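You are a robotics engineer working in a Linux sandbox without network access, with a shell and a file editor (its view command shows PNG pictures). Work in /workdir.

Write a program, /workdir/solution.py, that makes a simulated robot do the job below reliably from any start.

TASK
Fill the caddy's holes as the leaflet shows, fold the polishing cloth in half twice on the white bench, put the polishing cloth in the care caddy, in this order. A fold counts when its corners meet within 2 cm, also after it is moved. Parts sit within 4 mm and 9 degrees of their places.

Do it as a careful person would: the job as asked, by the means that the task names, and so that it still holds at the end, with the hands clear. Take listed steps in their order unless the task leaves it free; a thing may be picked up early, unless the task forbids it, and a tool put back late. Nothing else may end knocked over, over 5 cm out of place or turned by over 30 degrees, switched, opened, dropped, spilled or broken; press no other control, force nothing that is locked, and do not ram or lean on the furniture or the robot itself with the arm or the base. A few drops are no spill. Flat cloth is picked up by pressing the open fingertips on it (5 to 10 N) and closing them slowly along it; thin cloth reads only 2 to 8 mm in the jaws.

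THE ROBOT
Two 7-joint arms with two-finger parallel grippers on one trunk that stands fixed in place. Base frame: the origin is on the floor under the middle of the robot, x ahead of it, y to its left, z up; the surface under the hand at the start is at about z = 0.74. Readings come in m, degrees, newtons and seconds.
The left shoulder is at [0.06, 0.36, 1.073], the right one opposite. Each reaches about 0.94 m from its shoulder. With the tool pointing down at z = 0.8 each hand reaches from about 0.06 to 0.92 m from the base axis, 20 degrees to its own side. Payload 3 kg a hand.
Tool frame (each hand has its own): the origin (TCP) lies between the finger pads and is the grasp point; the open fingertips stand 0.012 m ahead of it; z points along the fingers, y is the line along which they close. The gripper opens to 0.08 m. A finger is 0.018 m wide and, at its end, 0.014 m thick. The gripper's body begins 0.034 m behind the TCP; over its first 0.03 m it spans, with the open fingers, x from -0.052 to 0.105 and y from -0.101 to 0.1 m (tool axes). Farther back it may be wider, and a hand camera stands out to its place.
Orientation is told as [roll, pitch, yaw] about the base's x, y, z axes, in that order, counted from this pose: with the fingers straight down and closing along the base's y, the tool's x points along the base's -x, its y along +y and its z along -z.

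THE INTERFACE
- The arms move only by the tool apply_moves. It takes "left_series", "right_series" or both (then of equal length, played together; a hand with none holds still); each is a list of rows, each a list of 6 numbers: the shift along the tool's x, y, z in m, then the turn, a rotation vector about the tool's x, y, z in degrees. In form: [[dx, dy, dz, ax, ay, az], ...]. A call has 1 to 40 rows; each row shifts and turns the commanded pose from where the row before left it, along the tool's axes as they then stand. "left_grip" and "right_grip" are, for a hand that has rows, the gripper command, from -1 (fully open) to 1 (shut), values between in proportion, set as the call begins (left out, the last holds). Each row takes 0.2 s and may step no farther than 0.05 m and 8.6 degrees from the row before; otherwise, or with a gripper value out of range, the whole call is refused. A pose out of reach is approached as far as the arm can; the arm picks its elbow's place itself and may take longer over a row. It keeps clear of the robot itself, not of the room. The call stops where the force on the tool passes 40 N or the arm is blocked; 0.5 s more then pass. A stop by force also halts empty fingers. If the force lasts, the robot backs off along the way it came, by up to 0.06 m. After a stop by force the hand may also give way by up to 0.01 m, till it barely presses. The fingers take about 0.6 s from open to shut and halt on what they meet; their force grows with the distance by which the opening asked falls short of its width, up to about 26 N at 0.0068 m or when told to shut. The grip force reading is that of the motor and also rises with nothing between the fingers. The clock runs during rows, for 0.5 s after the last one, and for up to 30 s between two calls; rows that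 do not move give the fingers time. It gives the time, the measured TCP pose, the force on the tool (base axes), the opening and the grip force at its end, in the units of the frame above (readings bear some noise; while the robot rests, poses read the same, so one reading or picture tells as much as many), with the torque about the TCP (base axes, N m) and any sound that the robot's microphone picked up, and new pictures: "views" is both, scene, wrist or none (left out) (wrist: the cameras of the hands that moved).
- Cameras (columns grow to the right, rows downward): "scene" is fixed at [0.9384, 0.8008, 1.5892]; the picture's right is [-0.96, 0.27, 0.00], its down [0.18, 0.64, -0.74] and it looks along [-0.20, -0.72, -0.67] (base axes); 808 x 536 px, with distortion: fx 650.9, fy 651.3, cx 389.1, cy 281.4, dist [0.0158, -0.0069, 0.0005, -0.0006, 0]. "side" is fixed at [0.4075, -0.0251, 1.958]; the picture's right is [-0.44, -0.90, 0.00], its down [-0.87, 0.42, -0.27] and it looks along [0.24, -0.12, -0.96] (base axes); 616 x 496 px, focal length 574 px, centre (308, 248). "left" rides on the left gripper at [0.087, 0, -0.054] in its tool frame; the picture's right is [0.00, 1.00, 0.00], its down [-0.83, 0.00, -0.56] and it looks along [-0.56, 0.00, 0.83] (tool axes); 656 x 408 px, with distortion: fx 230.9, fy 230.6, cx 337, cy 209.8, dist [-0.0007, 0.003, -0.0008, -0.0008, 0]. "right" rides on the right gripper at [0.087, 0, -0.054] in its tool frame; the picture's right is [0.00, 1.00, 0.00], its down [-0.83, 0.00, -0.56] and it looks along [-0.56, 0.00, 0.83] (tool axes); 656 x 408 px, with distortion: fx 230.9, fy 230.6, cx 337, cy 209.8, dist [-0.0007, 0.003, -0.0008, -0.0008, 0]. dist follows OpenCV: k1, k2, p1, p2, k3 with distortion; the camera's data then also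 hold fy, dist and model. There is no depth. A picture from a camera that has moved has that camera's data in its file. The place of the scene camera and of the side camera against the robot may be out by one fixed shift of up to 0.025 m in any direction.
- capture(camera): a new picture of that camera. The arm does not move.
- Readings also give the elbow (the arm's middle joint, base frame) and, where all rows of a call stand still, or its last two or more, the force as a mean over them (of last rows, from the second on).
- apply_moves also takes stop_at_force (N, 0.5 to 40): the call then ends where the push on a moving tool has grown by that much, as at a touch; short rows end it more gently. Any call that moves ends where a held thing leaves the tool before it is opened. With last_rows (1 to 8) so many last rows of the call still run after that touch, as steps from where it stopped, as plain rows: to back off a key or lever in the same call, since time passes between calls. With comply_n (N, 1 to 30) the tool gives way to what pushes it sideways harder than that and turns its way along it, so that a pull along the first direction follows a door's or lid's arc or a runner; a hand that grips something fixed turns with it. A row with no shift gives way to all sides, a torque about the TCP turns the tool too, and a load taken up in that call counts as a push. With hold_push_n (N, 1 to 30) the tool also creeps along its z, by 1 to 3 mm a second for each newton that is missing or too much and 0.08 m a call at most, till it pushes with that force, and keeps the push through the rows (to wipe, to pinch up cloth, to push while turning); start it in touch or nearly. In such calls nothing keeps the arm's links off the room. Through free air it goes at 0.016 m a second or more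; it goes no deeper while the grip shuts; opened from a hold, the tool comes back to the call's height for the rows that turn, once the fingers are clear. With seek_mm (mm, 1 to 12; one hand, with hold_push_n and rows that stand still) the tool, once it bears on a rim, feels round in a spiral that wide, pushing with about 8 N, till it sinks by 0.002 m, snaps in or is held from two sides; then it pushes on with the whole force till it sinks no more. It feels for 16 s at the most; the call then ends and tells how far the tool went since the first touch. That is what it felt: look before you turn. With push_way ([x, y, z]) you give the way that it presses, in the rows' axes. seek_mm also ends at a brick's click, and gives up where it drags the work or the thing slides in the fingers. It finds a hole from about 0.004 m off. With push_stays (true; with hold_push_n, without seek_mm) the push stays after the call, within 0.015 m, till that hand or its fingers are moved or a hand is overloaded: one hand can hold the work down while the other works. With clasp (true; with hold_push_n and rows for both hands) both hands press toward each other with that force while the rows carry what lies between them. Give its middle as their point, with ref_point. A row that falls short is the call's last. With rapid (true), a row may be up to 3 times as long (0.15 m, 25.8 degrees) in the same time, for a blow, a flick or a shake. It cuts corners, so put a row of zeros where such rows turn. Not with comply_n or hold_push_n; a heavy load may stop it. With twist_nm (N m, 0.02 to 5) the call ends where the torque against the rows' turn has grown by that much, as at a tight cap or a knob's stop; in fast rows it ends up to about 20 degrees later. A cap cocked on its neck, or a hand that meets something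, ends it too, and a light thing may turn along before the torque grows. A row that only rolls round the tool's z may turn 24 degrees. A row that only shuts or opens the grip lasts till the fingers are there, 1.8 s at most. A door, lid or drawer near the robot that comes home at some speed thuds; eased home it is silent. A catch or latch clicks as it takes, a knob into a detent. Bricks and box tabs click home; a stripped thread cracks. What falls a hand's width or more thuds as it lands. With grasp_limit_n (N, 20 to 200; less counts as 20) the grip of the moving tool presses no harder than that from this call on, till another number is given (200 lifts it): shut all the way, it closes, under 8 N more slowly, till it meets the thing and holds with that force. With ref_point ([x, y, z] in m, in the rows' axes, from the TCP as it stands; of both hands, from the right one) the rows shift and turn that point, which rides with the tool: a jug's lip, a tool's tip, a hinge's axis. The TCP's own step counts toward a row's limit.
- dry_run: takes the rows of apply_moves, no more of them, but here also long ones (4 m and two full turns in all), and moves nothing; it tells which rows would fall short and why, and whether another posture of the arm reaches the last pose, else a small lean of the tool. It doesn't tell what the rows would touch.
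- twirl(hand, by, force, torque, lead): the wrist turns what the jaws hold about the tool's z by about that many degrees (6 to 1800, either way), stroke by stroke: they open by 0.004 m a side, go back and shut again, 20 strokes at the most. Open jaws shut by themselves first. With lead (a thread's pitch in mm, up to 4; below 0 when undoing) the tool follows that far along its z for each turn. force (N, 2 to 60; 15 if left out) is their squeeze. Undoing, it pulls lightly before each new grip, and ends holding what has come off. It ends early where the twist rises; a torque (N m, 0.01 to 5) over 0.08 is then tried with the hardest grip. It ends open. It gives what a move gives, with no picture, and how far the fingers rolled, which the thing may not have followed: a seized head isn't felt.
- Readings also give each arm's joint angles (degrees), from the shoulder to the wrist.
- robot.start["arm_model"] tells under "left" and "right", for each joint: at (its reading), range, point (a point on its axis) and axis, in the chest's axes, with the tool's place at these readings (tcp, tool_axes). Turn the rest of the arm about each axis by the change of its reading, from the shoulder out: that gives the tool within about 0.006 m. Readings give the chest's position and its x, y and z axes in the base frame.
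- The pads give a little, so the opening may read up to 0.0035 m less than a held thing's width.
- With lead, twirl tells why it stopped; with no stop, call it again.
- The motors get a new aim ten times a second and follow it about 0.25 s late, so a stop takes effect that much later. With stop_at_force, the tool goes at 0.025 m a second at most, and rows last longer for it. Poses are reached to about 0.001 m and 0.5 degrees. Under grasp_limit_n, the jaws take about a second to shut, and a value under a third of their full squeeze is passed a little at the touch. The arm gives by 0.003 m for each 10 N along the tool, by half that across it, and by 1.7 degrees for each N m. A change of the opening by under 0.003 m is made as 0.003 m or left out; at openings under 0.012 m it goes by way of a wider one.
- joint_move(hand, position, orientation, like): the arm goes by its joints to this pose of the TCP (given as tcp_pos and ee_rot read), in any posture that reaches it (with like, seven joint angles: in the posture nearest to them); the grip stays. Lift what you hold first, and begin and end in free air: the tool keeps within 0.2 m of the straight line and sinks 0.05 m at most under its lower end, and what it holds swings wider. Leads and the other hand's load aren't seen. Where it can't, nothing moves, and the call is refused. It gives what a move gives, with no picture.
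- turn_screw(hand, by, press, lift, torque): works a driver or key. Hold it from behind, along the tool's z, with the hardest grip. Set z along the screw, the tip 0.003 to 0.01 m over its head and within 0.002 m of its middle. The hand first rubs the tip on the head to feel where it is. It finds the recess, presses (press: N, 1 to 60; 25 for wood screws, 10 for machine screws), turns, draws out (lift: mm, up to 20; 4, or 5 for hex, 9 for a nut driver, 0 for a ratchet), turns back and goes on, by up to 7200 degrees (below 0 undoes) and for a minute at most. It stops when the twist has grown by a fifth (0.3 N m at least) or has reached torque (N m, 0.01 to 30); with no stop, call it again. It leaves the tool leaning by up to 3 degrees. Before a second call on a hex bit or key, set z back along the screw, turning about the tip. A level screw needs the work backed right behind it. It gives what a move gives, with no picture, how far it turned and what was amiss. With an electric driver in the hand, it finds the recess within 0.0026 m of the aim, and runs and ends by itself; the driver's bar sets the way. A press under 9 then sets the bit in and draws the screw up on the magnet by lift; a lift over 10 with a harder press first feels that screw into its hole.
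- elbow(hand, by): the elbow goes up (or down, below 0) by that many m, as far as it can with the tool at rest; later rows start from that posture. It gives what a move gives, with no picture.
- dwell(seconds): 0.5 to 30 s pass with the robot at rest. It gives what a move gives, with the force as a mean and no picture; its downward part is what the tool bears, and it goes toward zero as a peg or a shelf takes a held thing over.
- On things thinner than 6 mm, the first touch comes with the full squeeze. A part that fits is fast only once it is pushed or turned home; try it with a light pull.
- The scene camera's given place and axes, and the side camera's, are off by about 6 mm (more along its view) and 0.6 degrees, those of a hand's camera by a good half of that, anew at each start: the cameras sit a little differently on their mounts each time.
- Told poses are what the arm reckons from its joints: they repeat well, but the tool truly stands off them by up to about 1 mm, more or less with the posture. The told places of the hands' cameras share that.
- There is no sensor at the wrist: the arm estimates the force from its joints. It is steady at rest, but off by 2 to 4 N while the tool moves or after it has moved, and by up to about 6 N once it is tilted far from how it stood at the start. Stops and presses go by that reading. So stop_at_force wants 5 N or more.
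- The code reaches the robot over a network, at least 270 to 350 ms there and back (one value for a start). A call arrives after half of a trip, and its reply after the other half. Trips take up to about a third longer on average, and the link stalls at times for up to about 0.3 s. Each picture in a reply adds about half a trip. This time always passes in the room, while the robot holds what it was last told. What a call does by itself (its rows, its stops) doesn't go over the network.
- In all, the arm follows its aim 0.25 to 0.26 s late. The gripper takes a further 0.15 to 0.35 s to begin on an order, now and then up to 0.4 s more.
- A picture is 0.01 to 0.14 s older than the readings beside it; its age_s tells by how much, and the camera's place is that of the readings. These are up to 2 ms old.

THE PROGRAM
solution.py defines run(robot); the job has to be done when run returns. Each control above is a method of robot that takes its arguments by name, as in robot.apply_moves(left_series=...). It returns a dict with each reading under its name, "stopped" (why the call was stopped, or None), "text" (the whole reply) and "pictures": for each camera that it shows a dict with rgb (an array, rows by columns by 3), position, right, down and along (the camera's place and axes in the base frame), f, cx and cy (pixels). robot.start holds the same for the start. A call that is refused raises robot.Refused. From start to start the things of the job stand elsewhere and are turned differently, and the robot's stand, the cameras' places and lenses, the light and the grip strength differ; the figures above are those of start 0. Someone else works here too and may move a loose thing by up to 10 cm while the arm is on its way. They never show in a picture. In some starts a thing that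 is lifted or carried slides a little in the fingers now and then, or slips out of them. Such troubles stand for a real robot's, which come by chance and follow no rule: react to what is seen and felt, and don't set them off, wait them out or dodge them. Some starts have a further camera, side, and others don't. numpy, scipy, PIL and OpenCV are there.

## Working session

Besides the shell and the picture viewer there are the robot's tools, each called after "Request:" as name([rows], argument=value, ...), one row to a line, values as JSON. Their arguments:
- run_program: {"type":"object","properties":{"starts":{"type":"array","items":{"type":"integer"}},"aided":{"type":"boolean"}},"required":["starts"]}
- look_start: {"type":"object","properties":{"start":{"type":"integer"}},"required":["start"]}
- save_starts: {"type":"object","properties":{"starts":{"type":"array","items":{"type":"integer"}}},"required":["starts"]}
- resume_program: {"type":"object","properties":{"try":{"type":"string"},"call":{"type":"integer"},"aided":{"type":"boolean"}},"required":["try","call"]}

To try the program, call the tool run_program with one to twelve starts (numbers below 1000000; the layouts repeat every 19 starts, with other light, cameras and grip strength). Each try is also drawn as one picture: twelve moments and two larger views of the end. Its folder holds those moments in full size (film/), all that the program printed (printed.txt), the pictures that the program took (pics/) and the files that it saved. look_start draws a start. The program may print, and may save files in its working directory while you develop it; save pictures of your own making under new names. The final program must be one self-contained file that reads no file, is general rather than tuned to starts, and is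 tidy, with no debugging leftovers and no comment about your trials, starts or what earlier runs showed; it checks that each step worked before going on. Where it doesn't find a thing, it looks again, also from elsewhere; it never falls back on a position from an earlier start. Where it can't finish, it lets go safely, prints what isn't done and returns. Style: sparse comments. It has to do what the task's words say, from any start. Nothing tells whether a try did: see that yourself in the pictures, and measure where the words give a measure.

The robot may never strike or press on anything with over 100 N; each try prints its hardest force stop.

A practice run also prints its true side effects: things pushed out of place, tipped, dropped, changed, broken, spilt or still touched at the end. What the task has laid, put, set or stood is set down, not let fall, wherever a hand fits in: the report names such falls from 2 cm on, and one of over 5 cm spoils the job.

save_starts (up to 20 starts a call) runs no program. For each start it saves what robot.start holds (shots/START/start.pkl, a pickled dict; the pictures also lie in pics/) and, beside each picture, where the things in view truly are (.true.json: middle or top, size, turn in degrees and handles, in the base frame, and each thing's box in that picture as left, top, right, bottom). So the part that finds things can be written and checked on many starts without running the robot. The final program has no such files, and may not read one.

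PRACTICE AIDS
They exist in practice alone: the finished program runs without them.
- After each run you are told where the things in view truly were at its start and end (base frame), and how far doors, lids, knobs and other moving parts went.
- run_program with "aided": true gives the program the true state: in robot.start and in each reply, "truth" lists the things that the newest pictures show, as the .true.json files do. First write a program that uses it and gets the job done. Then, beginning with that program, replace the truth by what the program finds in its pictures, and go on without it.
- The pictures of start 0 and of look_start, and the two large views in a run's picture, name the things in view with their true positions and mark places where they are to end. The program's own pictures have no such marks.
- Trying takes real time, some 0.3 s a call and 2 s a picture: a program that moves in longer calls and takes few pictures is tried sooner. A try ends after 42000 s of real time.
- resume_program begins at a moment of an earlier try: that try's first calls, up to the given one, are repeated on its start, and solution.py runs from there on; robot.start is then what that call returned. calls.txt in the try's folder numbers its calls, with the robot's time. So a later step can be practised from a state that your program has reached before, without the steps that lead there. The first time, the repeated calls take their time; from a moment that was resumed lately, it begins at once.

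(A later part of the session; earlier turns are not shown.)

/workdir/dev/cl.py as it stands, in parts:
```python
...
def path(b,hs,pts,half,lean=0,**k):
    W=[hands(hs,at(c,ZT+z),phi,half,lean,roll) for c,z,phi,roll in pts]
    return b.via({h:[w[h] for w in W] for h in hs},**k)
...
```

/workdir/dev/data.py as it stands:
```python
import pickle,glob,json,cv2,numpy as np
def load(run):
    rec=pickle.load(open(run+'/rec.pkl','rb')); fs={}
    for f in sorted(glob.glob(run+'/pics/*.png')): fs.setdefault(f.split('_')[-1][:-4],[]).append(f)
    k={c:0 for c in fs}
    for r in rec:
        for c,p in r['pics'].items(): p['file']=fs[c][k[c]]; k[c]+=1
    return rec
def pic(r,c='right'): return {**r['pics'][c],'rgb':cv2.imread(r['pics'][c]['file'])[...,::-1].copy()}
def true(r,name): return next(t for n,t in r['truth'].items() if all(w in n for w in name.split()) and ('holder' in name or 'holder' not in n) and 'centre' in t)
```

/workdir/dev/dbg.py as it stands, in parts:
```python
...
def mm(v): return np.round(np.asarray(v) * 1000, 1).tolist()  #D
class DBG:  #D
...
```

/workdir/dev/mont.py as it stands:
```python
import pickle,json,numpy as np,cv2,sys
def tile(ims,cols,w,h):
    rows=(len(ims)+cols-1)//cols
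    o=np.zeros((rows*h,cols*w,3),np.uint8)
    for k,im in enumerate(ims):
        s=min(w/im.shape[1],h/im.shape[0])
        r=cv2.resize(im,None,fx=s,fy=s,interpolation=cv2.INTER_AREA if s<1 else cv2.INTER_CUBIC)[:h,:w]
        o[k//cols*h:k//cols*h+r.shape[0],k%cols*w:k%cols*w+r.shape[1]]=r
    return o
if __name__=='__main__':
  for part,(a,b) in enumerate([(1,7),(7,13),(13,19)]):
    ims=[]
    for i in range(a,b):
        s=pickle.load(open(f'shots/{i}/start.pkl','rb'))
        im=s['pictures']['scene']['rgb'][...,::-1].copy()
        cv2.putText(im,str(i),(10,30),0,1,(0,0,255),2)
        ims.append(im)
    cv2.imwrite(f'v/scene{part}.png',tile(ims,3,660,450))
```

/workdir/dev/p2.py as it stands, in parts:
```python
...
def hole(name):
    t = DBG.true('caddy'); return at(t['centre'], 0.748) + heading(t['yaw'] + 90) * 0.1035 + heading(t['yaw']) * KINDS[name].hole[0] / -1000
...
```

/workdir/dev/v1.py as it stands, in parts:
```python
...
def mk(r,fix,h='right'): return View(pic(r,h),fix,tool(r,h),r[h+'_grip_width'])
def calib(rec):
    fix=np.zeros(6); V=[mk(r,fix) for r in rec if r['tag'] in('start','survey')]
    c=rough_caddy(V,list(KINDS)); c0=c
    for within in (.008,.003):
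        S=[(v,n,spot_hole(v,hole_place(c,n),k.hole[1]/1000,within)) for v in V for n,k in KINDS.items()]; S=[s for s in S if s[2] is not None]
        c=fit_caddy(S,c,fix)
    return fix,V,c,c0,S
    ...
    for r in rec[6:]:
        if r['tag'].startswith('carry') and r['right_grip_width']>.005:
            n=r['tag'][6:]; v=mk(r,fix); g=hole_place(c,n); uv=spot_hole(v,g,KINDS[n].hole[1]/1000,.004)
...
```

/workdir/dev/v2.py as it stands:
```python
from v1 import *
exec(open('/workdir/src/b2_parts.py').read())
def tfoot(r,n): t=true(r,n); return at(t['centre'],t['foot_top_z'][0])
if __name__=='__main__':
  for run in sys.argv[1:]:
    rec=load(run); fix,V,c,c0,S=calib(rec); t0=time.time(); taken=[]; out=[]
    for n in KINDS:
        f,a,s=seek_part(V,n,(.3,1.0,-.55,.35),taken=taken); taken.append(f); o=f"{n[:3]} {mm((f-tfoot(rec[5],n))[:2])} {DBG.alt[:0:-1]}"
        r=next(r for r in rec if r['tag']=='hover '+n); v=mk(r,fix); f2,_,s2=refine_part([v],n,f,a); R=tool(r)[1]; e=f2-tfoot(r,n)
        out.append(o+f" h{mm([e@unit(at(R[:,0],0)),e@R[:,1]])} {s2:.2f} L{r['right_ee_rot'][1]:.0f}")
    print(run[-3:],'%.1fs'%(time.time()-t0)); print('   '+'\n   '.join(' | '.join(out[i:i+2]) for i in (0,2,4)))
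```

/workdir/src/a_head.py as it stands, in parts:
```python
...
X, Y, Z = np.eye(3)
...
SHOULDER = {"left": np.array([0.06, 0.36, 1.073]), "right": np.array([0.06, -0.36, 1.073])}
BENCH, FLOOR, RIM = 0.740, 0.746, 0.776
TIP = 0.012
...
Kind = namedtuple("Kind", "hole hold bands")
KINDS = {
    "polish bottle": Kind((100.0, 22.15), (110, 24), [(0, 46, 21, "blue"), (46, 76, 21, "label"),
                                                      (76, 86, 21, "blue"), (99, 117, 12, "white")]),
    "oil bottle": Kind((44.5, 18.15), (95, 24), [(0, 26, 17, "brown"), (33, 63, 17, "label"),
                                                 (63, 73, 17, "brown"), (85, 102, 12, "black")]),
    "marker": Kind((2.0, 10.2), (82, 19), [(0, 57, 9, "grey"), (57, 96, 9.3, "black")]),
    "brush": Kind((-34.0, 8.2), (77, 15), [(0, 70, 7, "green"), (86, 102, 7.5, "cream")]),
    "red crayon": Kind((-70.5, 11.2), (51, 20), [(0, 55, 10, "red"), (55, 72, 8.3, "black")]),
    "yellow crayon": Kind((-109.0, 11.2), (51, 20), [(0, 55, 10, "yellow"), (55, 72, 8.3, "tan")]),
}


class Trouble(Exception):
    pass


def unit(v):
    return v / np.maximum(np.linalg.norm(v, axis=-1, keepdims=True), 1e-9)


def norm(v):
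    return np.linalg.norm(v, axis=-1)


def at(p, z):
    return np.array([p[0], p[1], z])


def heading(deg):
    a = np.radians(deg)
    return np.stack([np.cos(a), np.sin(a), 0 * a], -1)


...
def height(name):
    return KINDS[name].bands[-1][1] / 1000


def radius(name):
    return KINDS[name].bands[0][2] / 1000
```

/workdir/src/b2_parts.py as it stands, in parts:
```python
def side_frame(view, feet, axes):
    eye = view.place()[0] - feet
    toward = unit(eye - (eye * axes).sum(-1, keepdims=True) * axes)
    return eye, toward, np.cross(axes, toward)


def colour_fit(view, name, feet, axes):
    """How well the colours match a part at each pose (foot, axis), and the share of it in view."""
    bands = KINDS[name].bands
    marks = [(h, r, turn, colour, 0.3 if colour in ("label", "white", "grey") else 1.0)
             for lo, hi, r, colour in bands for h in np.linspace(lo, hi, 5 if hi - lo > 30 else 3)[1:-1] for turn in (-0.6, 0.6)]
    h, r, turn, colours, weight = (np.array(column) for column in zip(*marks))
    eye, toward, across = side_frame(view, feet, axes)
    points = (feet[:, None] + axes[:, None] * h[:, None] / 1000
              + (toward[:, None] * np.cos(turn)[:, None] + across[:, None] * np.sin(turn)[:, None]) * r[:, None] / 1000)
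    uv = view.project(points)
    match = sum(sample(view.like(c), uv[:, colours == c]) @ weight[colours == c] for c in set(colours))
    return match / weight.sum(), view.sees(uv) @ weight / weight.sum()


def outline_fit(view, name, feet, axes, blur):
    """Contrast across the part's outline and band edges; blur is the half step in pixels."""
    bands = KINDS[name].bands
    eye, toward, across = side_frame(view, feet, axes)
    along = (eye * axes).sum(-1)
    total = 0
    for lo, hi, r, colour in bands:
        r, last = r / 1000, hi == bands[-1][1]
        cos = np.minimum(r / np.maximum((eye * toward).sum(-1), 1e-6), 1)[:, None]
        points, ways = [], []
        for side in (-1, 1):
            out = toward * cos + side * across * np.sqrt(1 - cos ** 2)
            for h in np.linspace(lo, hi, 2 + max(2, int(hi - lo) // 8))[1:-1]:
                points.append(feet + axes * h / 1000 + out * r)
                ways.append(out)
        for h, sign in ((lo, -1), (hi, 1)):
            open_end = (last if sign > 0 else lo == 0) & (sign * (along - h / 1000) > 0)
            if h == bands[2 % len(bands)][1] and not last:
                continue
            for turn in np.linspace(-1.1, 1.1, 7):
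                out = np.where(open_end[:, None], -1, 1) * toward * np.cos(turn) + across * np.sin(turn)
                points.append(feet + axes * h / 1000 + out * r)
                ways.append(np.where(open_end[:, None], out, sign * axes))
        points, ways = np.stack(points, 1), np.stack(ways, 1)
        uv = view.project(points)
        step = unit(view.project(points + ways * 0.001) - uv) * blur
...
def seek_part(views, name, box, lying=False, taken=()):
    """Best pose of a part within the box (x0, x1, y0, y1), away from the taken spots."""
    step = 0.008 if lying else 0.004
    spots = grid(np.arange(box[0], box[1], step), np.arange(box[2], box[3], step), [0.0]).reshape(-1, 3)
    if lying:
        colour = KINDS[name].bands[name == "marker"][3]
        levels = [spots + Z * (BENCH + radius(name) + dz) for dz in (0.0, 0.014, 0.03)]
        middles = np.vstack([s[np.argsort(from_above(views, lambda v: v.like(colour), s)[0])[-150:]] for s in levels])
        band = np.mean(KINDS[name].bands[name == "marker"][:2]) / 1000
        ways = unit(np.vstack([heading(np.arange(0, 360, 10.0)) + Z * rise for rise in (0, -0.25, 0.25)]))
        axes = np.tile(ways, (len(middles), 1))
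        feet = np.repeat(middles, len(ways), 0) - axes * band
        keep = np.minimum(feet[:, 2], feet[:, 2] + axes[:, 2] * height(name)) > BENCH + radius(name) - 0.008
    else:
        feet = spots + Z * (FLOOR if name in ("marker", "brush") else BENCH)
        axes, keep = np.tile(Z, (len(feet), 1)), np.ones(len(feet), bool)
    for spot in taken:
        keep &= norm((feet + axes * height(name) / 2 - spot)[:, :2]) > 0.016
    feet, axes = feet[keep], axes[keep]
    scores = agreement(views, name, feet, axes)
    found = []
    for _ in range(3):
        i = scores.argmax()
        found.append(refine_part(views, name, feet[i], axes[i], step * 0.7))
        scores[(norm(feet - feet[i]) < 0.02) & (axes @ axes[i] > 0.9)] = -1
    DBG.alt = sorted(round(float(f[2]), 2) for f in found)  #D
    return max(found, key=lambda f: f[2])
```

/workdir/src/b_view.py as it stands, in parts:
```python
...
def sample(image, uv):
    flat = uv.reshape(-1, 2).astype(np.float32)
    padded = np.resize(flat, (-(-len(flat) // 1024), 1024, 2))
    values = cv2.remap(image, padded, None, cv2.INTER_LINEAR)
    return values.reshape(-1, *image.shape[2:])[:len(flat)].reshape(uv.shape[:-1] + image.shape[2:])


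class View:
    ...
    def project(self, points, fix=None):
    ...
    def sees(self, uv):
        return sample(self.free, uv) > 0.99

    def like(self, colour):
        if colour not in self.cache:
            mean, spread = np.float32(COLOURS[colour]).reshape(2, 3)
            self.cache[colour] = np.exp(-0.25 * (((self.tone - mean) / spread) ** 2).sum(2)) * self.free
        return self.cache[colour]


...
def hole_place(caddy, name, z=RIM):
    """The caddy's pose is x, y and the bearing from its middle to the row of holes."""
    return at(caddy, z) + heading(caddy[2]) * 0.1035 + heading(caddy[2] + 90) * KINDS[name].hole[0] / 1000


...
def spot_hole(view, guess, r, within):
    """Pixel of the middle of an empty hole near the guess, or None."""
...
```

```bash
cd /workdir; cat > dev/v3.py <<'E'
from v1 import *
import os
D=[]
if not os.path.exists('/tmp/holes.pkl'):
  for run in sorted(glob.glob('/workdir/runs/020_start2*')):
    rec=load(run); fix,V,c,c0,S=calib(rec); t=true(rec[5],'caddy'); empty=list(KINDS); S=[(v,n,uv,V.index(v)) for v,n,uv in S]
    for i,r in enumerate(rec):
        if r['tag'].startswith('carry') and r['right_grip_width']>.005:
            n=r['tag'][6:]; v=mk(r,fix)
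            if true(r,'caddy')['centre']!=t['centre']: break
            for m in empty[empty.index(n):]:
                uv=spot_hole(v,hole_place(c,m),KINDS[m].hole[1]/1000,.004)
                if uv is not None: S.append((v,m,uv,i))
    for v,*_ in S: v.rgb=v.tone=v.free=v.cache=None
    D.append((np.r_[t['centre'][:2],t['yaw']+90],S))
  pickle.dump(D,open('/tmp/holes.pkl','wb'))
D=pickle.load(open('/tmp/holes.pkl','rb')); names=list(KINDS)
def hp(g,c,n): return at(c,RIM+g[7]/1000)+heading(c[2])*g[6]/1000+heading(c[2]+90)*g[names.index(n)]/1000
def res(x,split=False):
    g=x[:8]; o=[];P=[]
    for k,(c,S) in enumerate(D):
        y=x[8+9*k:17+9*k]; cc=c+y[:3]*[.001,.001,1]
        o.append(np.array([(v.project(hp(g,cc,n),y[3:]/1000)-uv)*norm(v.given-hp(g,cc,n))/231*1000 for v,n,uv,i in S])); P+=[y[:3]/.35,y[3:]/np.repeat([3,5],3)]
    return o if split else np.concatenate([a.ravel()/.6 for a in o]+P)
x=least_squares(res,np.r_[[k.hole[0] for k in KINDS.values()],103.5,0,np.zeros(9*len(D))],loss='soft_l1',max_nfev=12).x
np.set_printoptions(precision=1); print(x[:8]); print(x[8:].reshape(-1,9))
for (c,S),o in list(zip(D,res(x,True)))[:5]:
    I=np.array([s[3] for s in S]); print(' '.join(f"{i}:{o[I==i].mean(0)}~{o[I==i].std(0).max():.1f}" for i in np.unique(I)))
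E
time python dev/v3.py
```

```text
[  99.    44.     2.   -34.1  -69.9 -107.8  102.3   -1.9]
[[-0.   0.2  0.4  0.2  0.4 -6.6 -0.7 -0.3  2.1]
 [-0.9  0.3 -0.1  0.4  1.5  4.7 -1.5  1.4 -0.7]
 [-0.1 -0.1 -0.1  1.1 -1.5 -4.8  3.2 -0.2  1.1]
 [ 0.1  1.   0.4  1.8 -1.9 -6.6  4.1  1.7 -4.8]
 [ 0.   0.4  0.1  1.1 -1.7  1.5  1.4  0.6 -0.2]
 [-0.3  0.2  0.  -0.7  0.9  0.6  1.  -1.8  0.4]
 [-0.6  0.8 -0.1 -1.5 -0.4 -1.   1.2 -2.8  3.3]
 [-1.1  0.5  0.1  1.6  0.1  0.6 -0.2 -2.7 -4.7]
 [-0.3  0.1  0.1 -1.3 -1.1 -0.8 -3.3  1.1 -4. ]]
0:[ 0.  -0.2]~0.3 1:[-0.2 -0.2]~0.2 2:[-0.1  0.1]~0.3 3:[-0.2  0.2]~0.3 4:[-0.2  0.4]~0.4 5:[0.4 0.1]~0.4 8:[ 0.2 -0.1]~0.4 13:[ 0.1 -0.1]~0.1 19:[0.3 0. ]~0.2 25:[-0.2 -0.2]~0.2
0:[ 0.1 -0.1]~0.3 1:[ 0.3 -0.1]~0.4 2:[-0.  -0.4]~0.4 3:[-0.5  0.4]~0.3 4:[-0.5 -0.3]~0.6 5:[0.4 0.7]~0.6 8:[-0.1 -0. ]~0.4 14:[0.7 0.4]~0.3
0:[0.3 0. ]~0.3 1:[ 0.  -0.4]~0.3 2:[ 0.  -0.6]~1.2 3:[-0.3  0.3]~0.7 4:[-0.1  0. ]~0.2 5:[ 0.4 -0.4]~0.3 8:[0.2 0.3]~0.3 13:[-0.4  0.5]~0.4 18:[-0.3  0.4]~0.3 23:[-0.6 -0.5]~0.2 28:[-0.7  0.5]~0.0 33:[0.  0.5]~0.0
0:[ 0.1 -0.2]~0.1 1:[ 0.2 -0.4]~0.3 2:[-0.1  0.3]~0.3 3:[-0.1 -0.1]~0.1 4:[-0.1 -0.1]~0.3 5:[ 0.  -0.1]~0.3 8:[0.2 0.3]~0.4 13:[-0.3  0.1]~0.1 18:[-0.   0.6]~0.1 24:[-0.5  0.2]~0.2 30:[-0.3  0.2]~0.1
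0:[ 0.  -0.1]~0.2 1:[-0.  -0.2]~0.3 2:[-0.1  0. ]~0.3 3:[-0.1  0.4]~0.2 4:[0.3 0.1]~0.2 5:[0.1 0.2]~0.6 13:[-0.4 -0.4]~0.5 19:[-0. -0.]~0.1 25:[ 0.2 -0.4]~0.2 37:[0.4 0.2]~0.0
real	1m5.681s
user	1m5.637s
sys	0m0.254s
```

```bash
cd /workdir; sed -i 's/(100.0, 22.15)/(99, 22.1)/; s/(44.5, 18.15)/(44, 18.1)/; s/(2.0, 10.2)/(2, 10.2)/; s/(-34.0, 8.2)/(-34, 8.2)/; s/(-70.5, 11.2)/(-70, 11.2)/; s/(-109.0, 11.2)/(-108, 11.2)/; s/BENCH, FLOOR, RIM = 0.740, 0.746, 0.776/BENCH, TRAY, SOCKET, RIM = 0.740, 0.746, 0.748, 0.7745/' src/a_head.py; sed -i 's/0\.1035/0.1023/' src/b_view.py; sed -i 's/FLOOR if/TRAY if/' src/b2_parts.py
cat > dev/v4.py <<'E'
from v2 import *
# side-on mean image of each part in (across, height) surface coordinates from many views
acc={n:[] for n in KINDS}
for run in sorted(glob.glob('/workdir/runs/020_start2*')):
    rec=load(run); fix,V,c,c0,S=calib(rec)
    for r in rec:
        if not r['tag'].startswith(('hover','up','lift')): continue
        v=None
        for n in KINDS:
            t=true(r,n); f=tfoot(r,n); e=np.array(r['pics']['right']['position'])-f
            if t['tilt']>0 or f[2]>.7465 or norm(e)>.3 or e[2]-.05>1.3*norm(e[:2]) or norm(f-tfoot(rec[5],n))>.0005: continue
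            v=v or mk(r,fix); eye,tw,ac=side_frame(v,f[None],Z[None]); h=np.arange(-.008,.135,.00025)
            o=[]
            for rad in (radius(n),KINDS[n].bands[-1][2]/1000):
                uv=v.project(f+tw*rad+h[:,None,None]*Z+ac*np.linspace(-.002,.002,5)[:,None]); o.append(np.where(v.sees(uv)[...,None],sample(v.rgb,uv),np.nan).mean(1))
            w=[]
            for lo,hi,rad,_ in KINDS[n].bands:
                x=np.arange(-.03,.03,.00025); uv=v.project(f+Z*((lo+hi)/2+3)/1000+ac*x[:,None]); w.append(np.where(v.sees(uv)[...,None],sample(v.rgb,uv),np.nan))
            acc[n].append((o,w))
for n,A in acc.items():
    print(n,len(A))
    for k in (0,1):
        g=np.nanmean([norm(np.gradient(a[0][k],axis=0)) for a in A],0); g=ndimage.gaussian_filter1d(np.nan_to_num(g),2); pk=[i for i in range(1,len(g)-1) if g[i]==g[max(0,i-10):i+10].max() and g[i]>.011]
        print('  h',[(float(round(h[i]*1000,1)),int(g[i]*1000)) for i in pk])
    o=[]
    for k in range(len(KINDS[n].bands)):
        g=np.nanmean([norm(np.gradient(a[1][k],axis=0)) for a in A],0); g=ndimage.gaussian_filter1d(np.nan_to_num(g),2); o.append(float(round((g[130:].argmax()+130-g[:110].argmax())/8,1)))
    print('  r',o)
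E
python dev/v4.py 2>&1 | grep -v -i warn
```

```text
  g=np.nanmean([norm(np.gradient(a[0][k],axis=0)) for a in A],0); g=ndimage.gaussian_filter1d(np.nan_to_num(g),2); pk=[i for i in range(1,len(g)-1) if g[i]==g[max(0,i-10):i+10].max() and g[i]>.011]
polish bottle 0
Traceback (most recent call last):
  File "/workdir/dev/v4.py", line 23, in <module>
    g=np.nanmean([norm(np.gradient(a[0][k],axis=0)) for a in A],0); g=ndimage.gaussian_filter1d(np.nan_to_num(g),2); pk=[i for i in range(1,len(g)-1) if g[i]==g[max(0,i-10):i+10].max() and g[i]>.011]
                                                                      ~~~~~~~~~~~~~~~~~~~~~~~~~^^^^^^^^^^^^^^^^^^^^
numpy.exceptions.AxisError: axis -1 is out of bounds for array of dimension 0
```

```bash
cd /workdir; sed -i "s/('hover','up','lift')/('hover','up','lift','down','carry','over')/; s/if t\['tilt'\]>0 or f\[2\]>.7465 or norm(e)>.3 or e\[2\]-.05>1.3\*norm(e\[:2\]) or norm(f-tfoot(rec\[5\],n))>.0005: continue/if t['tilt']>0 or f[2]>.7485 or norm(e)>.25 or e[2]-.05>1.5*norm(e[:2]) or t['name'] not in r['seen']: continue/" dev/v4.py; python -W ignore dev/v4.py
```

```text
polish bottle 26
  h [(26.8, 20), (50.3, 49), (58.0, 17), (65.3, 12), (76.8, 26), (80.8, 66), (108.0, 46), (122.8, 49), (134.3, 130)]
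  h [(21.5, 17), (34.0, 15), (47.0, 26), (51.3, 15), (60.3, 13), (71.0, 41), (78.8, 15), (100.3, 64), (117.0, 54), (130.0, 99)]
  r [25.4, 18.9, 20.8, 11.6]
oil bottle 21
  h [(1.0, 16), (34.8, 43), (42.3, 33), (60.3, 16), (65.5, 60), (78.5, 11), (87.8, 20), (92.5, 24), (106.0, 16), (110.0, 22), (114.5, 23), (118.8, 14), (125.5, 33), (129.3, 29)]
  h [(-5.5, 18), (29.0, 34), (35.8, 27), (51.8, 15), (58.3, 30), (61.3, 38), (73.5, 13), (85.8, 26), (102.5, 22), (108.8, 24), (112.8, 22), (121.3, 30), (128.3, 40), (132.3, 22)]
  r [14.5, 16.8, 15.5, 11.9]
marker 29
  h [(11.3, 26), (59.8, 62), (66.0, 11), (87.5, 11), (96.3, 41), (100.5, 24), (107.8, 66), (114.5, 27), (119.5, 32), (130.3, 58)]
  h [(11.8, 27), (60.0, 61), (66.3, 11), (87.8, 11), (96.3, 40), (100.5, 24), (108.0, 66), (119.8, 32), (130.3, 59)]
  r [8.9, 9.0]
brush 35
  h [(12.0, 40), (26.5, 12), (71.0, 62), (87.5, 54), (102.8, 58), (110.5, 69), (113.8, 50), (121.3, 18), (130.5, 42)]
  h [(12.5, 43), (26.8, 12), (71.3, 59), (87.8, 52), (103.0, 59), (110.8, 70), (114.3, 51), (121.5, 19), (130.5, 42)]
  r [6.8, 7.2]
red crayon 37
  h [(-4.0, 12), (1.3, 30), (58.5, 38), (71.3, 22), (76.8, 21), (84.5, 32), (94.5, 17), (105.0, 32), (114.3, 15), (119.5, 44), (130.8, 35)]
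  h [(0.0, 31), (57.8, 37), (71.5, 28), (76.3, 23), (83.3, 33), (86.3, 39), (94.3, 16), (104.3, 36), (113.0, 16), (118.5, 43), (130.3, 34), (134.3, 45)]
  r [9.9, 8.4]
yellow crayon 25
  h [(1.0, 30), (58.3, 72), (72.8, 37), (77.3, 25), (81.3, 25), (85.5, 23), (89.8, 34), (100.5, 28), (114.3, 46), (125.3, 68), (129.5, 60)]
  h [(-0.5, 30), (57.3, 62), (72.3, 40), (76.8, 25), (79.8, 24), (88.0, 32), (100.3, 29), (113.3, 41), (124.5, 67), (128.8, 60)]
  r [9.9, 8.5]
```

```bash
cd /workdir; python - <<'E'
s=open('src/a_head.py').read()
a=s.index('KINDS = {'); b=s.index('class Trouble')
s=s[:a]+'''KINDS = {
    "polish bottle": Kind((99, 22.1), (110, 24), [(0, 50.3, 21, "blue"), (50.3, 80.8, 21, "label"),
                                                  (80.8, 88, 20.8, "blue"), (100.3, 117, 11.8, "white")]),
    "oil bottle": Kind((44, 18.1), (95, 24), [(0, 34.8, 17, "brown"), (42.3, 65.5, 17, "label"),
                                              (65.5, 74, 16.8, "brown"), (85.8, 102, 11.9, "black")]),
    "marker": Kind((2, 10.2), (80, 19), [(0, 60, 9, "grey"), (60, 96, 9.2, "black")]),
    "brush": Kind((-34, 8.2), (77, 15), [(0, 71, 6.9, "green"), (87.6, 102.3, 7.3, "cream")]),
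    "red crayon": Kind((-70, 11.2), (51, 20), [(0, 58, 10, "red"), (58, 72, 8.4, "black")]),
    "yellow crayon": Kind((-108, 11.2), (51, 20), [(0, 58, 10, "yellow"), (58, 72, 8.4, "tan")]),
}


'''+s[b:]
open('src/a_head.py','w').write(s)
s=open('src/b2_parts.py').read()
s=s.replace("if h == bands[2 % len(bands)][1] and not last:","if len(bands) > 2 and h == bands[2][1]:")
a=s.index('    bands = KINDS[name].bands\n    marks'); b=s.index('def outline_fit')
s=s[:a]+'''    marks = []
    for lo, hi, r, colour in KINDS[name].bands:
        pale = colour in ("label", "white", "grey")
        for h in np.linspace(lo, hi, 5 if hi - lo > 30 else 3)[1:-1]:
            for side in (-1, 1):
                marks.append((h, 0.82 * r, 0.57 * r * side, colour, 0.35 if pale else 1.0))
                marks += [] if pale else [(h, 0, (1.15 * r + 4) * side, colour, -0.6)]
    h, front, aside, colours, weight = (np.array(column) for column in zip(*marks))
    frame = np.stack([axes, *side_frame(view, feet, axes)[1:]], 1)
    uv = view.project(feet[:, None] + np.c_[h, front, aside] / 1000 @ frame)
    match = sum(sample(view.like(c), uv[:, colours == c]) @ weight[colours == c] for c in set(colours))
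    share = np.maximum(weight, 0)
    return match / share.sum(), view.sees(uv) @ share / share.sum()


'''+s[b:]
open('src/b2_parts.py','w').write(s)
E
sed -i "s/r=next(r for r in rec if r\['tag'\]=='hover '+n);/r=next((r for r in rec if r['tag']=='hover '+n),rec[3]);/" dev/v2.py; python dev/v2.py runs/020_start20* runs/019_start19[037]
```

```text
200 7.3s
   pol [-0.3, 1.0] [0.67, 0.54] h[-0.3, -1.1] 0.46 L0 | oil [0.1, 0.1] [0.64, 0.42] h[-0.1, -0.2] 0.37 L12
   mar [0.4, 0.9] [0.54, 0.32] h[-0.1, 0.2] 0.53 L12 | bru [0.4, 0.6] [0.63, 0.29] h[0.8, 0.2] 0.55 L12
   red [0.4, 0.8] [0.58, 0.33] h[-0.1, 0.4] 0.29 L36 | yel [-0.6, 0.4] [0.73, 0.27] h[-0.2, 0.1] 0.68 L0
201 7.0s
   pol [-0.1, 0.7] [0.62, 0.35] h[0.1, -0.6] 0.46 L-0 | oil [-0.2, 0.1] [0.72, 0.33] h[-0.2, -0.4] 0.37 L12
   mar [0.6, 1.1] [0.6, 0.38] h[0.5, -0.8] 0.32 L24 | bru [0.4, 0.1] [0.61, 0.15] h[-0.3, -1.0] 0.44 L12
   red [0.3, -0.3] [0.58, 0.47] h[-0.4, -1.0] 0.23 L36 | yel [-0.2, -0.5] [0.74, 0.23] h[0.6, -0.0] 0.64 L-12
202 6.9s
   pol [-0.0, -0.6] [0.65, 0.45] h[0.7, 1.2] 0.50 L-0 | oil [0.5, -0.9] [0.61, 0.31] h[0.1, 1.9] 0.55 L-12
   mar [1.0, -0.1] [0.49, 0.41] h[0.5, 0.7] 0.35 L-12 | bru [0.5, -0.7] [0.59, 0.12] h[0.3, 1.1] 0.58 L12
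   red [0.1, -0.0] [0.69, 0.17] h[-0.1, 0.1] 0.26 L36 | yel [0.3, 0.3] [0.65, 0.3] h[0.5, 0.5] 0.53 L-0
203 7.1s
   pol [0.2, 0.1] [0.76, 0.65] h[0.4, 0.4] 0.49 L12 | oil [-0.5, -0.1] [0.69, 0.4] h[0.5, 0.6] 0.39 L12
   mar [0.0, -0.2] [0.56, 0.43] h[0.2, 0.2] 0.50 L-12 | bru [0.1, 0.6] [0.65, 0.38] h[0.7, 0.4] 0.61 L12
   red [0.1, 1.0] [0.68, 0.48] h[-0.9, 0.7] 0.21 L36 | yel [-0.0, -0.1] [0.7, 0.22] h[-0.2, 0.3] 0.56 L-0
204 6.9s
   pol [-0.7, -0.7] [0.65, 0.46] h[0.1, 0.8] 0.48 L12 | oil [-0.0, -0.6] [0.64, 0.38] h[0.9, 0.1] 0.37 L0
   mar [0.6, 0.5] [0.52, 0.42] h[1.2, -0.6] 0.37 L12 | bru [0.3, -0.5] [0.56, 0.2] h[0.6, -0.2] 0.51 L-12
   red [-0.2, -0.6] [0.72, 0.55] h[-1.5, -0.5] 0.62 L-32 | yel [-0.0, 0.6] [0.6, 0.52] h[-1.3, -0.2] 0.65 L-0
205 6.8s
   pol [-0.7, -0.6] [0.66, 0.33] h[-1.4, 0.4] 0.50 L0 | oil [0.3, -0.9] [0.65, 0.34] h[-1.5, 0.6] 0.54 L-12
   mar [0.2, -0.2] [0.48, 0.39] h[-0.0, 0.8] 0.31 L12 | bru [-0.1, -0.6] [0.53, 0.13] h[-0.6, 0.6] 0.35 L24
   red [0.0, 0.3] [0.62, 0.35] h[-1.1, 0.3] 0.18 L36 | yel [-0.2, -0.2] [0.61, 0.27] h[-0.8, 0.4] 0.62 L0
206 6.9s
   pol [-1.2, 0.3] [0.68, 0.56] h[-0.1, -0.1] 0.23 L36 | oil [-0.8, -0.3] [0.71, 0.31] h[2.4, -2.2] 0.63 L5
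   mar [0.4, -0.1] [0.54, 0.45] h[-0.3, -0.7] 0.54 L5 | bru [-1.0, -0.2] [0.55, 0.44] h[1.6, -2.3] 0.49 L5
   red [-0.1, 0.3] [0.7, 0.54] h[1.0, -0.3] 0.67 L5 | yel [-0.6, 0.3] [0.74, 0.27] h[2.2, -1.8] 0.60 L5
207 7.0s
   pol [-0.8, -0.5] [0.76, 0.59] h[0.7, 1.4] 0.42 L0 | oil [-0.3, -0.9] [0.7, 0.28] h[1.5, 1.2] 0.41 L12
   mar [0.1, 0.6] [0.53, 0.42] h[1.2, 0.8] 0.48 L12 | bru [-0.2, 0.8] [0.55, 0.33] h[0.7, 0.8] 0.48 L12
   red [-0.3, -0.2] [0.64, 0.45] h[1.0, 0.9] 0.56 L0 | yel [-0.4, 1.0] [0.75, 0.27] h[0.8, 1.7] 0.70 L0
208 6.8s
   pol [-0.6, -0.4] [0.74, 0.66] h[-0.1, 0.2] 0.26 L36 | oil [-1.0, -0.8] [0.63, 0.32] h[-0.6, 0.9] 0.40 L12
   mar [-0.2, -0.5] [0.57, 0.44] h[0.4, 0.1] 0.44 L12 | bru [-0.5, -0.2] [0.63, 0.15] h[-0.6, 0.6] 0.47 L12
   red [-0.0, 0.0] [0.67, 0.5] h[-1.3, 0.2] 0.62 L-32 | yel [-0.7, -0.1] [0.65, 0.23] h[-0.1, 0.1] 0.67 L0
190 6.9s
   pol [0.3, 0.7] [0.83, 0.77] h[-1.1, 0.7] 0.64 L-24 | oil [-0.0, 1.8] [0.69, 0.32] h[-1.4, 1.1] 0.55 L-24
   mar [0.8, 0.7] [0.56, 0.38] h[0.0, -0.1] 0.37 L24 | bru [0.6, 1.0] [0.63, 0.16] h[0.3, 0.7] 0.66 L-12
   red [-0.1, 0.5] [0.68, 0.47] h[-1.4, 0.5] 0.62 L-32 | yel [0.4, 0.2] [0.75, 0.26] h[-1.1, 0.9] 0.65 L-12
193 7.0s
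   pol [-0.5, -1.3] [0.7, 0.37] h[-1.3, 0.7] 0.64 L0 | oil [-1.2, -0.5] [0.5, 0.28] h[-1.8, 0.1] 0.54 L-24
   mar [0.6, -1.0] [0.52, 0.41] h[-0.2, -0.9] 0.53 L0 | bru [-0.6, -0.9] [0.6, 0.15] h[0.8, 0.3] 0.47 L-12
   red [0.7, -0.3] [0.7, 0.18] h[-0.6, 1.0] 0.25 L36 | yel [-0.1, -1.7] [0.81, 0.25] h[-1.9, -0.1] 0.70 L-12
197 6.9s
   pol [-0.5, 0.1] [0.84, 0.84] h[1.2, 0.5] 0.62 L-24 | oil [0.5, 0.1] [0.72, 0.33] h[0.4, 1.2] 0.55 L-12
   mar [0.3, 0.4] [0.58, 0.41] h[0.6, -0.2] 0.42 L12 | bru [-0.1, 0.1] [0.63, 0.26] h[0.1, 0.2] 0.48 L12
   red [-0.3, 1.1] [0.67, 0.23] h[-0.7, 0.4] 0.21 L36 | yel [0.5, 0.9] [0.76, 0.25] h[-0.9, 0.9] 0.41 L36
```

```bash
cd /workdir; python - <<'E'
s=open('src/b2_parts.py').read()
a=s.index('    h, front, aside, colours'); b=s.index('def outline_fit')
s=s[:a]+'''    marks += [(hi, 0.4 * r * side, 0, colour, 0.7 if pale else 2.0) for side in (-1, 1)]
    h, front, aside, colours, weight = (np.array(column) for column in zip(*marks))
    eye, toward, across = side_frame(view, feet, axes)
    uv = view.project(feet[:, None] + np.c_[h, front, aside] / 1000 @ np.stack([axes, toward, across], 1))
    facing = (unit(eye - axes * hi / 2000) * axes).sum(1, keepdims=True)
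    weight = weight * np.where(h == hi, np.maximum(facing, 0) ** 3, np.minimum(3 * (1 - facing ** 2) + 0.1, 1))
    match = sum((sample(view.like(c), uv[:, colours == c]) * weight[:, colours == c]).sum(1) for c in set(colours))
    share = np.maximum(weight, 0)
    return match / share.sum(1), (view.sees(uv) * share).sum(1) / share.sum(1)


'''+s[b:]
open('src/b2_parts.py','w').write(s)
E
cat > dev/v5.py <<'E'
from v2 import *
from mont import tile
ims=[]
for run,n,tags in [('020_start203','yellow crayon',['lying']),('020_start204','polish bottle',['lying']),('020_start205','oil bottle',['lying']),('020_start207','brush',['lying']),('020_start208','red crayon',['lying']),
     ('020_start204','oil bottle',['up oil','carry marker','up marker']),('020_start205','red crayon',['carry red','hover yel','carry yel']),('019_start197','marker',['carry marker','hover brush'])]:
    rec=load('/workdir/runs/'+run); fix,V,c,c0,S=calib(rec); rs=[r for r in rec if r['tag'].startswith(tuple(tags))][-3:]; V=[mk(r,fix) for r in rs]; t=true(rs[-1],n); p=t['centre']; t0=time.time()
    box=(p[0]-.2,p[0]+.2,p[1]-.2,p[1]+.2); fu=seek_part(V,n,box); f,a,s=seek_part(V,n,box,True)
    print(run[-3:],n,'up %.2f'%fu[2],DBG.alt,mm(f+a*height(n)/2-p),'tilt',t['tilt'],round(np.degrees(np.arccos(a[2]))),'%.1fs'%(time.time()-t0))
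    v=V[-1]; im=np.clip(v.rgb[...,::-1]*170,0,255).astype(np.uint8).copy(); uv=v.project(np.array([f,f+a*height(n)])).astype(int); cv2.line(im,tuple(uv[0]),tuple(uv[1]),(255,0,255),1); cv2.circle(im,tuple(uv[1]),3,(0,255,255),1); ims.append(im)
cv2.imwrite('/workdir/v/a.png',tile(ims,4,480,300))
E
python dev/v5.py; python dev/v2.py runs/020_start20[56] 
```

```text
203 yellow crayon up 0.48 [0.61, 0.81, 0.82] [-0.3, 0.6, 0.1] tilt 90 92 1.1s
204 polish bottle up 0.44 [0.59, 0.8, 0.8] [0.1, -0.3, 0.4] tilt 74 75 1.6s
205 oil bottle up 0.46 [0.25, 0.37, 0.63] [1.1, -0.8, 1.2] tilt 90 97 1.8s
207 brush up 0.23 [0.56, 0.7, 0.74] [-0.6, -0.2, -1.1] tilt 89 90 1.1s
208 red crayon up 0.38 [0.61, 0.75, 0.77] [-0.2, 0.6, 0.1] tilt 90 90 1.1s
204 oil bottle up 0.33 [0.37, 0.59, 0.59] [-167.9, 115.3, 21.1] tilt 90 70 1.8s
205 red crayon up 0.30 [0.52, 0.67, 0.68] [0.1, 0.9, 0.2] tilt 90 90 1.2s
197 marker up 0.63 [0.59, 0.62, 0.62] [-82.9, 85.1, -9.7] tilt 109 96 1.3s
205 8.3s
   pol [-0.7, -0.6] [0.69, 0.35] h[-1.4, 0.4] 0.53 L0 | oil [0.3, -0.8] [0.69, 0.36] h[-1.5, 0.6] 0.57 L-12
   mar [0.3, -0.2] [0.59, 0.41] h[-0.0, 0.8] 0.45 L12 | bru [-0.1, -0.6] [0.64, 0.19] h[-0.6, 0.6] 0.57 L24
   red [0.0, 0.3] [0.67, 0.36] h[-1.1, 0.3] 0.55 L36 | yel [-0.2, -0.3] [0.74, 0.45] h[-0.9, 0.4] 0.67 L0
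206 8.1s
   pol [-1.2, 0.3] [0.69, 0.57] h[-0.0, -0.1] 0.43 L36 | oil [-0.8, -0.3] [0.7, 0.43] h[2.4, -2.3] 0.62 L5
   mar [0.4, -0.1] [0.65, 0.49] h[-0.2, -0.7] 0.51 L5 | bru [-1.0, -0.3] [0.61, 0.28] h[1.6, -2.3] 0.50 L5
   red [-0.1, 0.3] [0.71, 0.37] h[0.9, -0.3] 0.63 L5 | yel [-0.7, 0.2] [0.75, 0.5] h[2.3, -1.9] 0.61 L5
```

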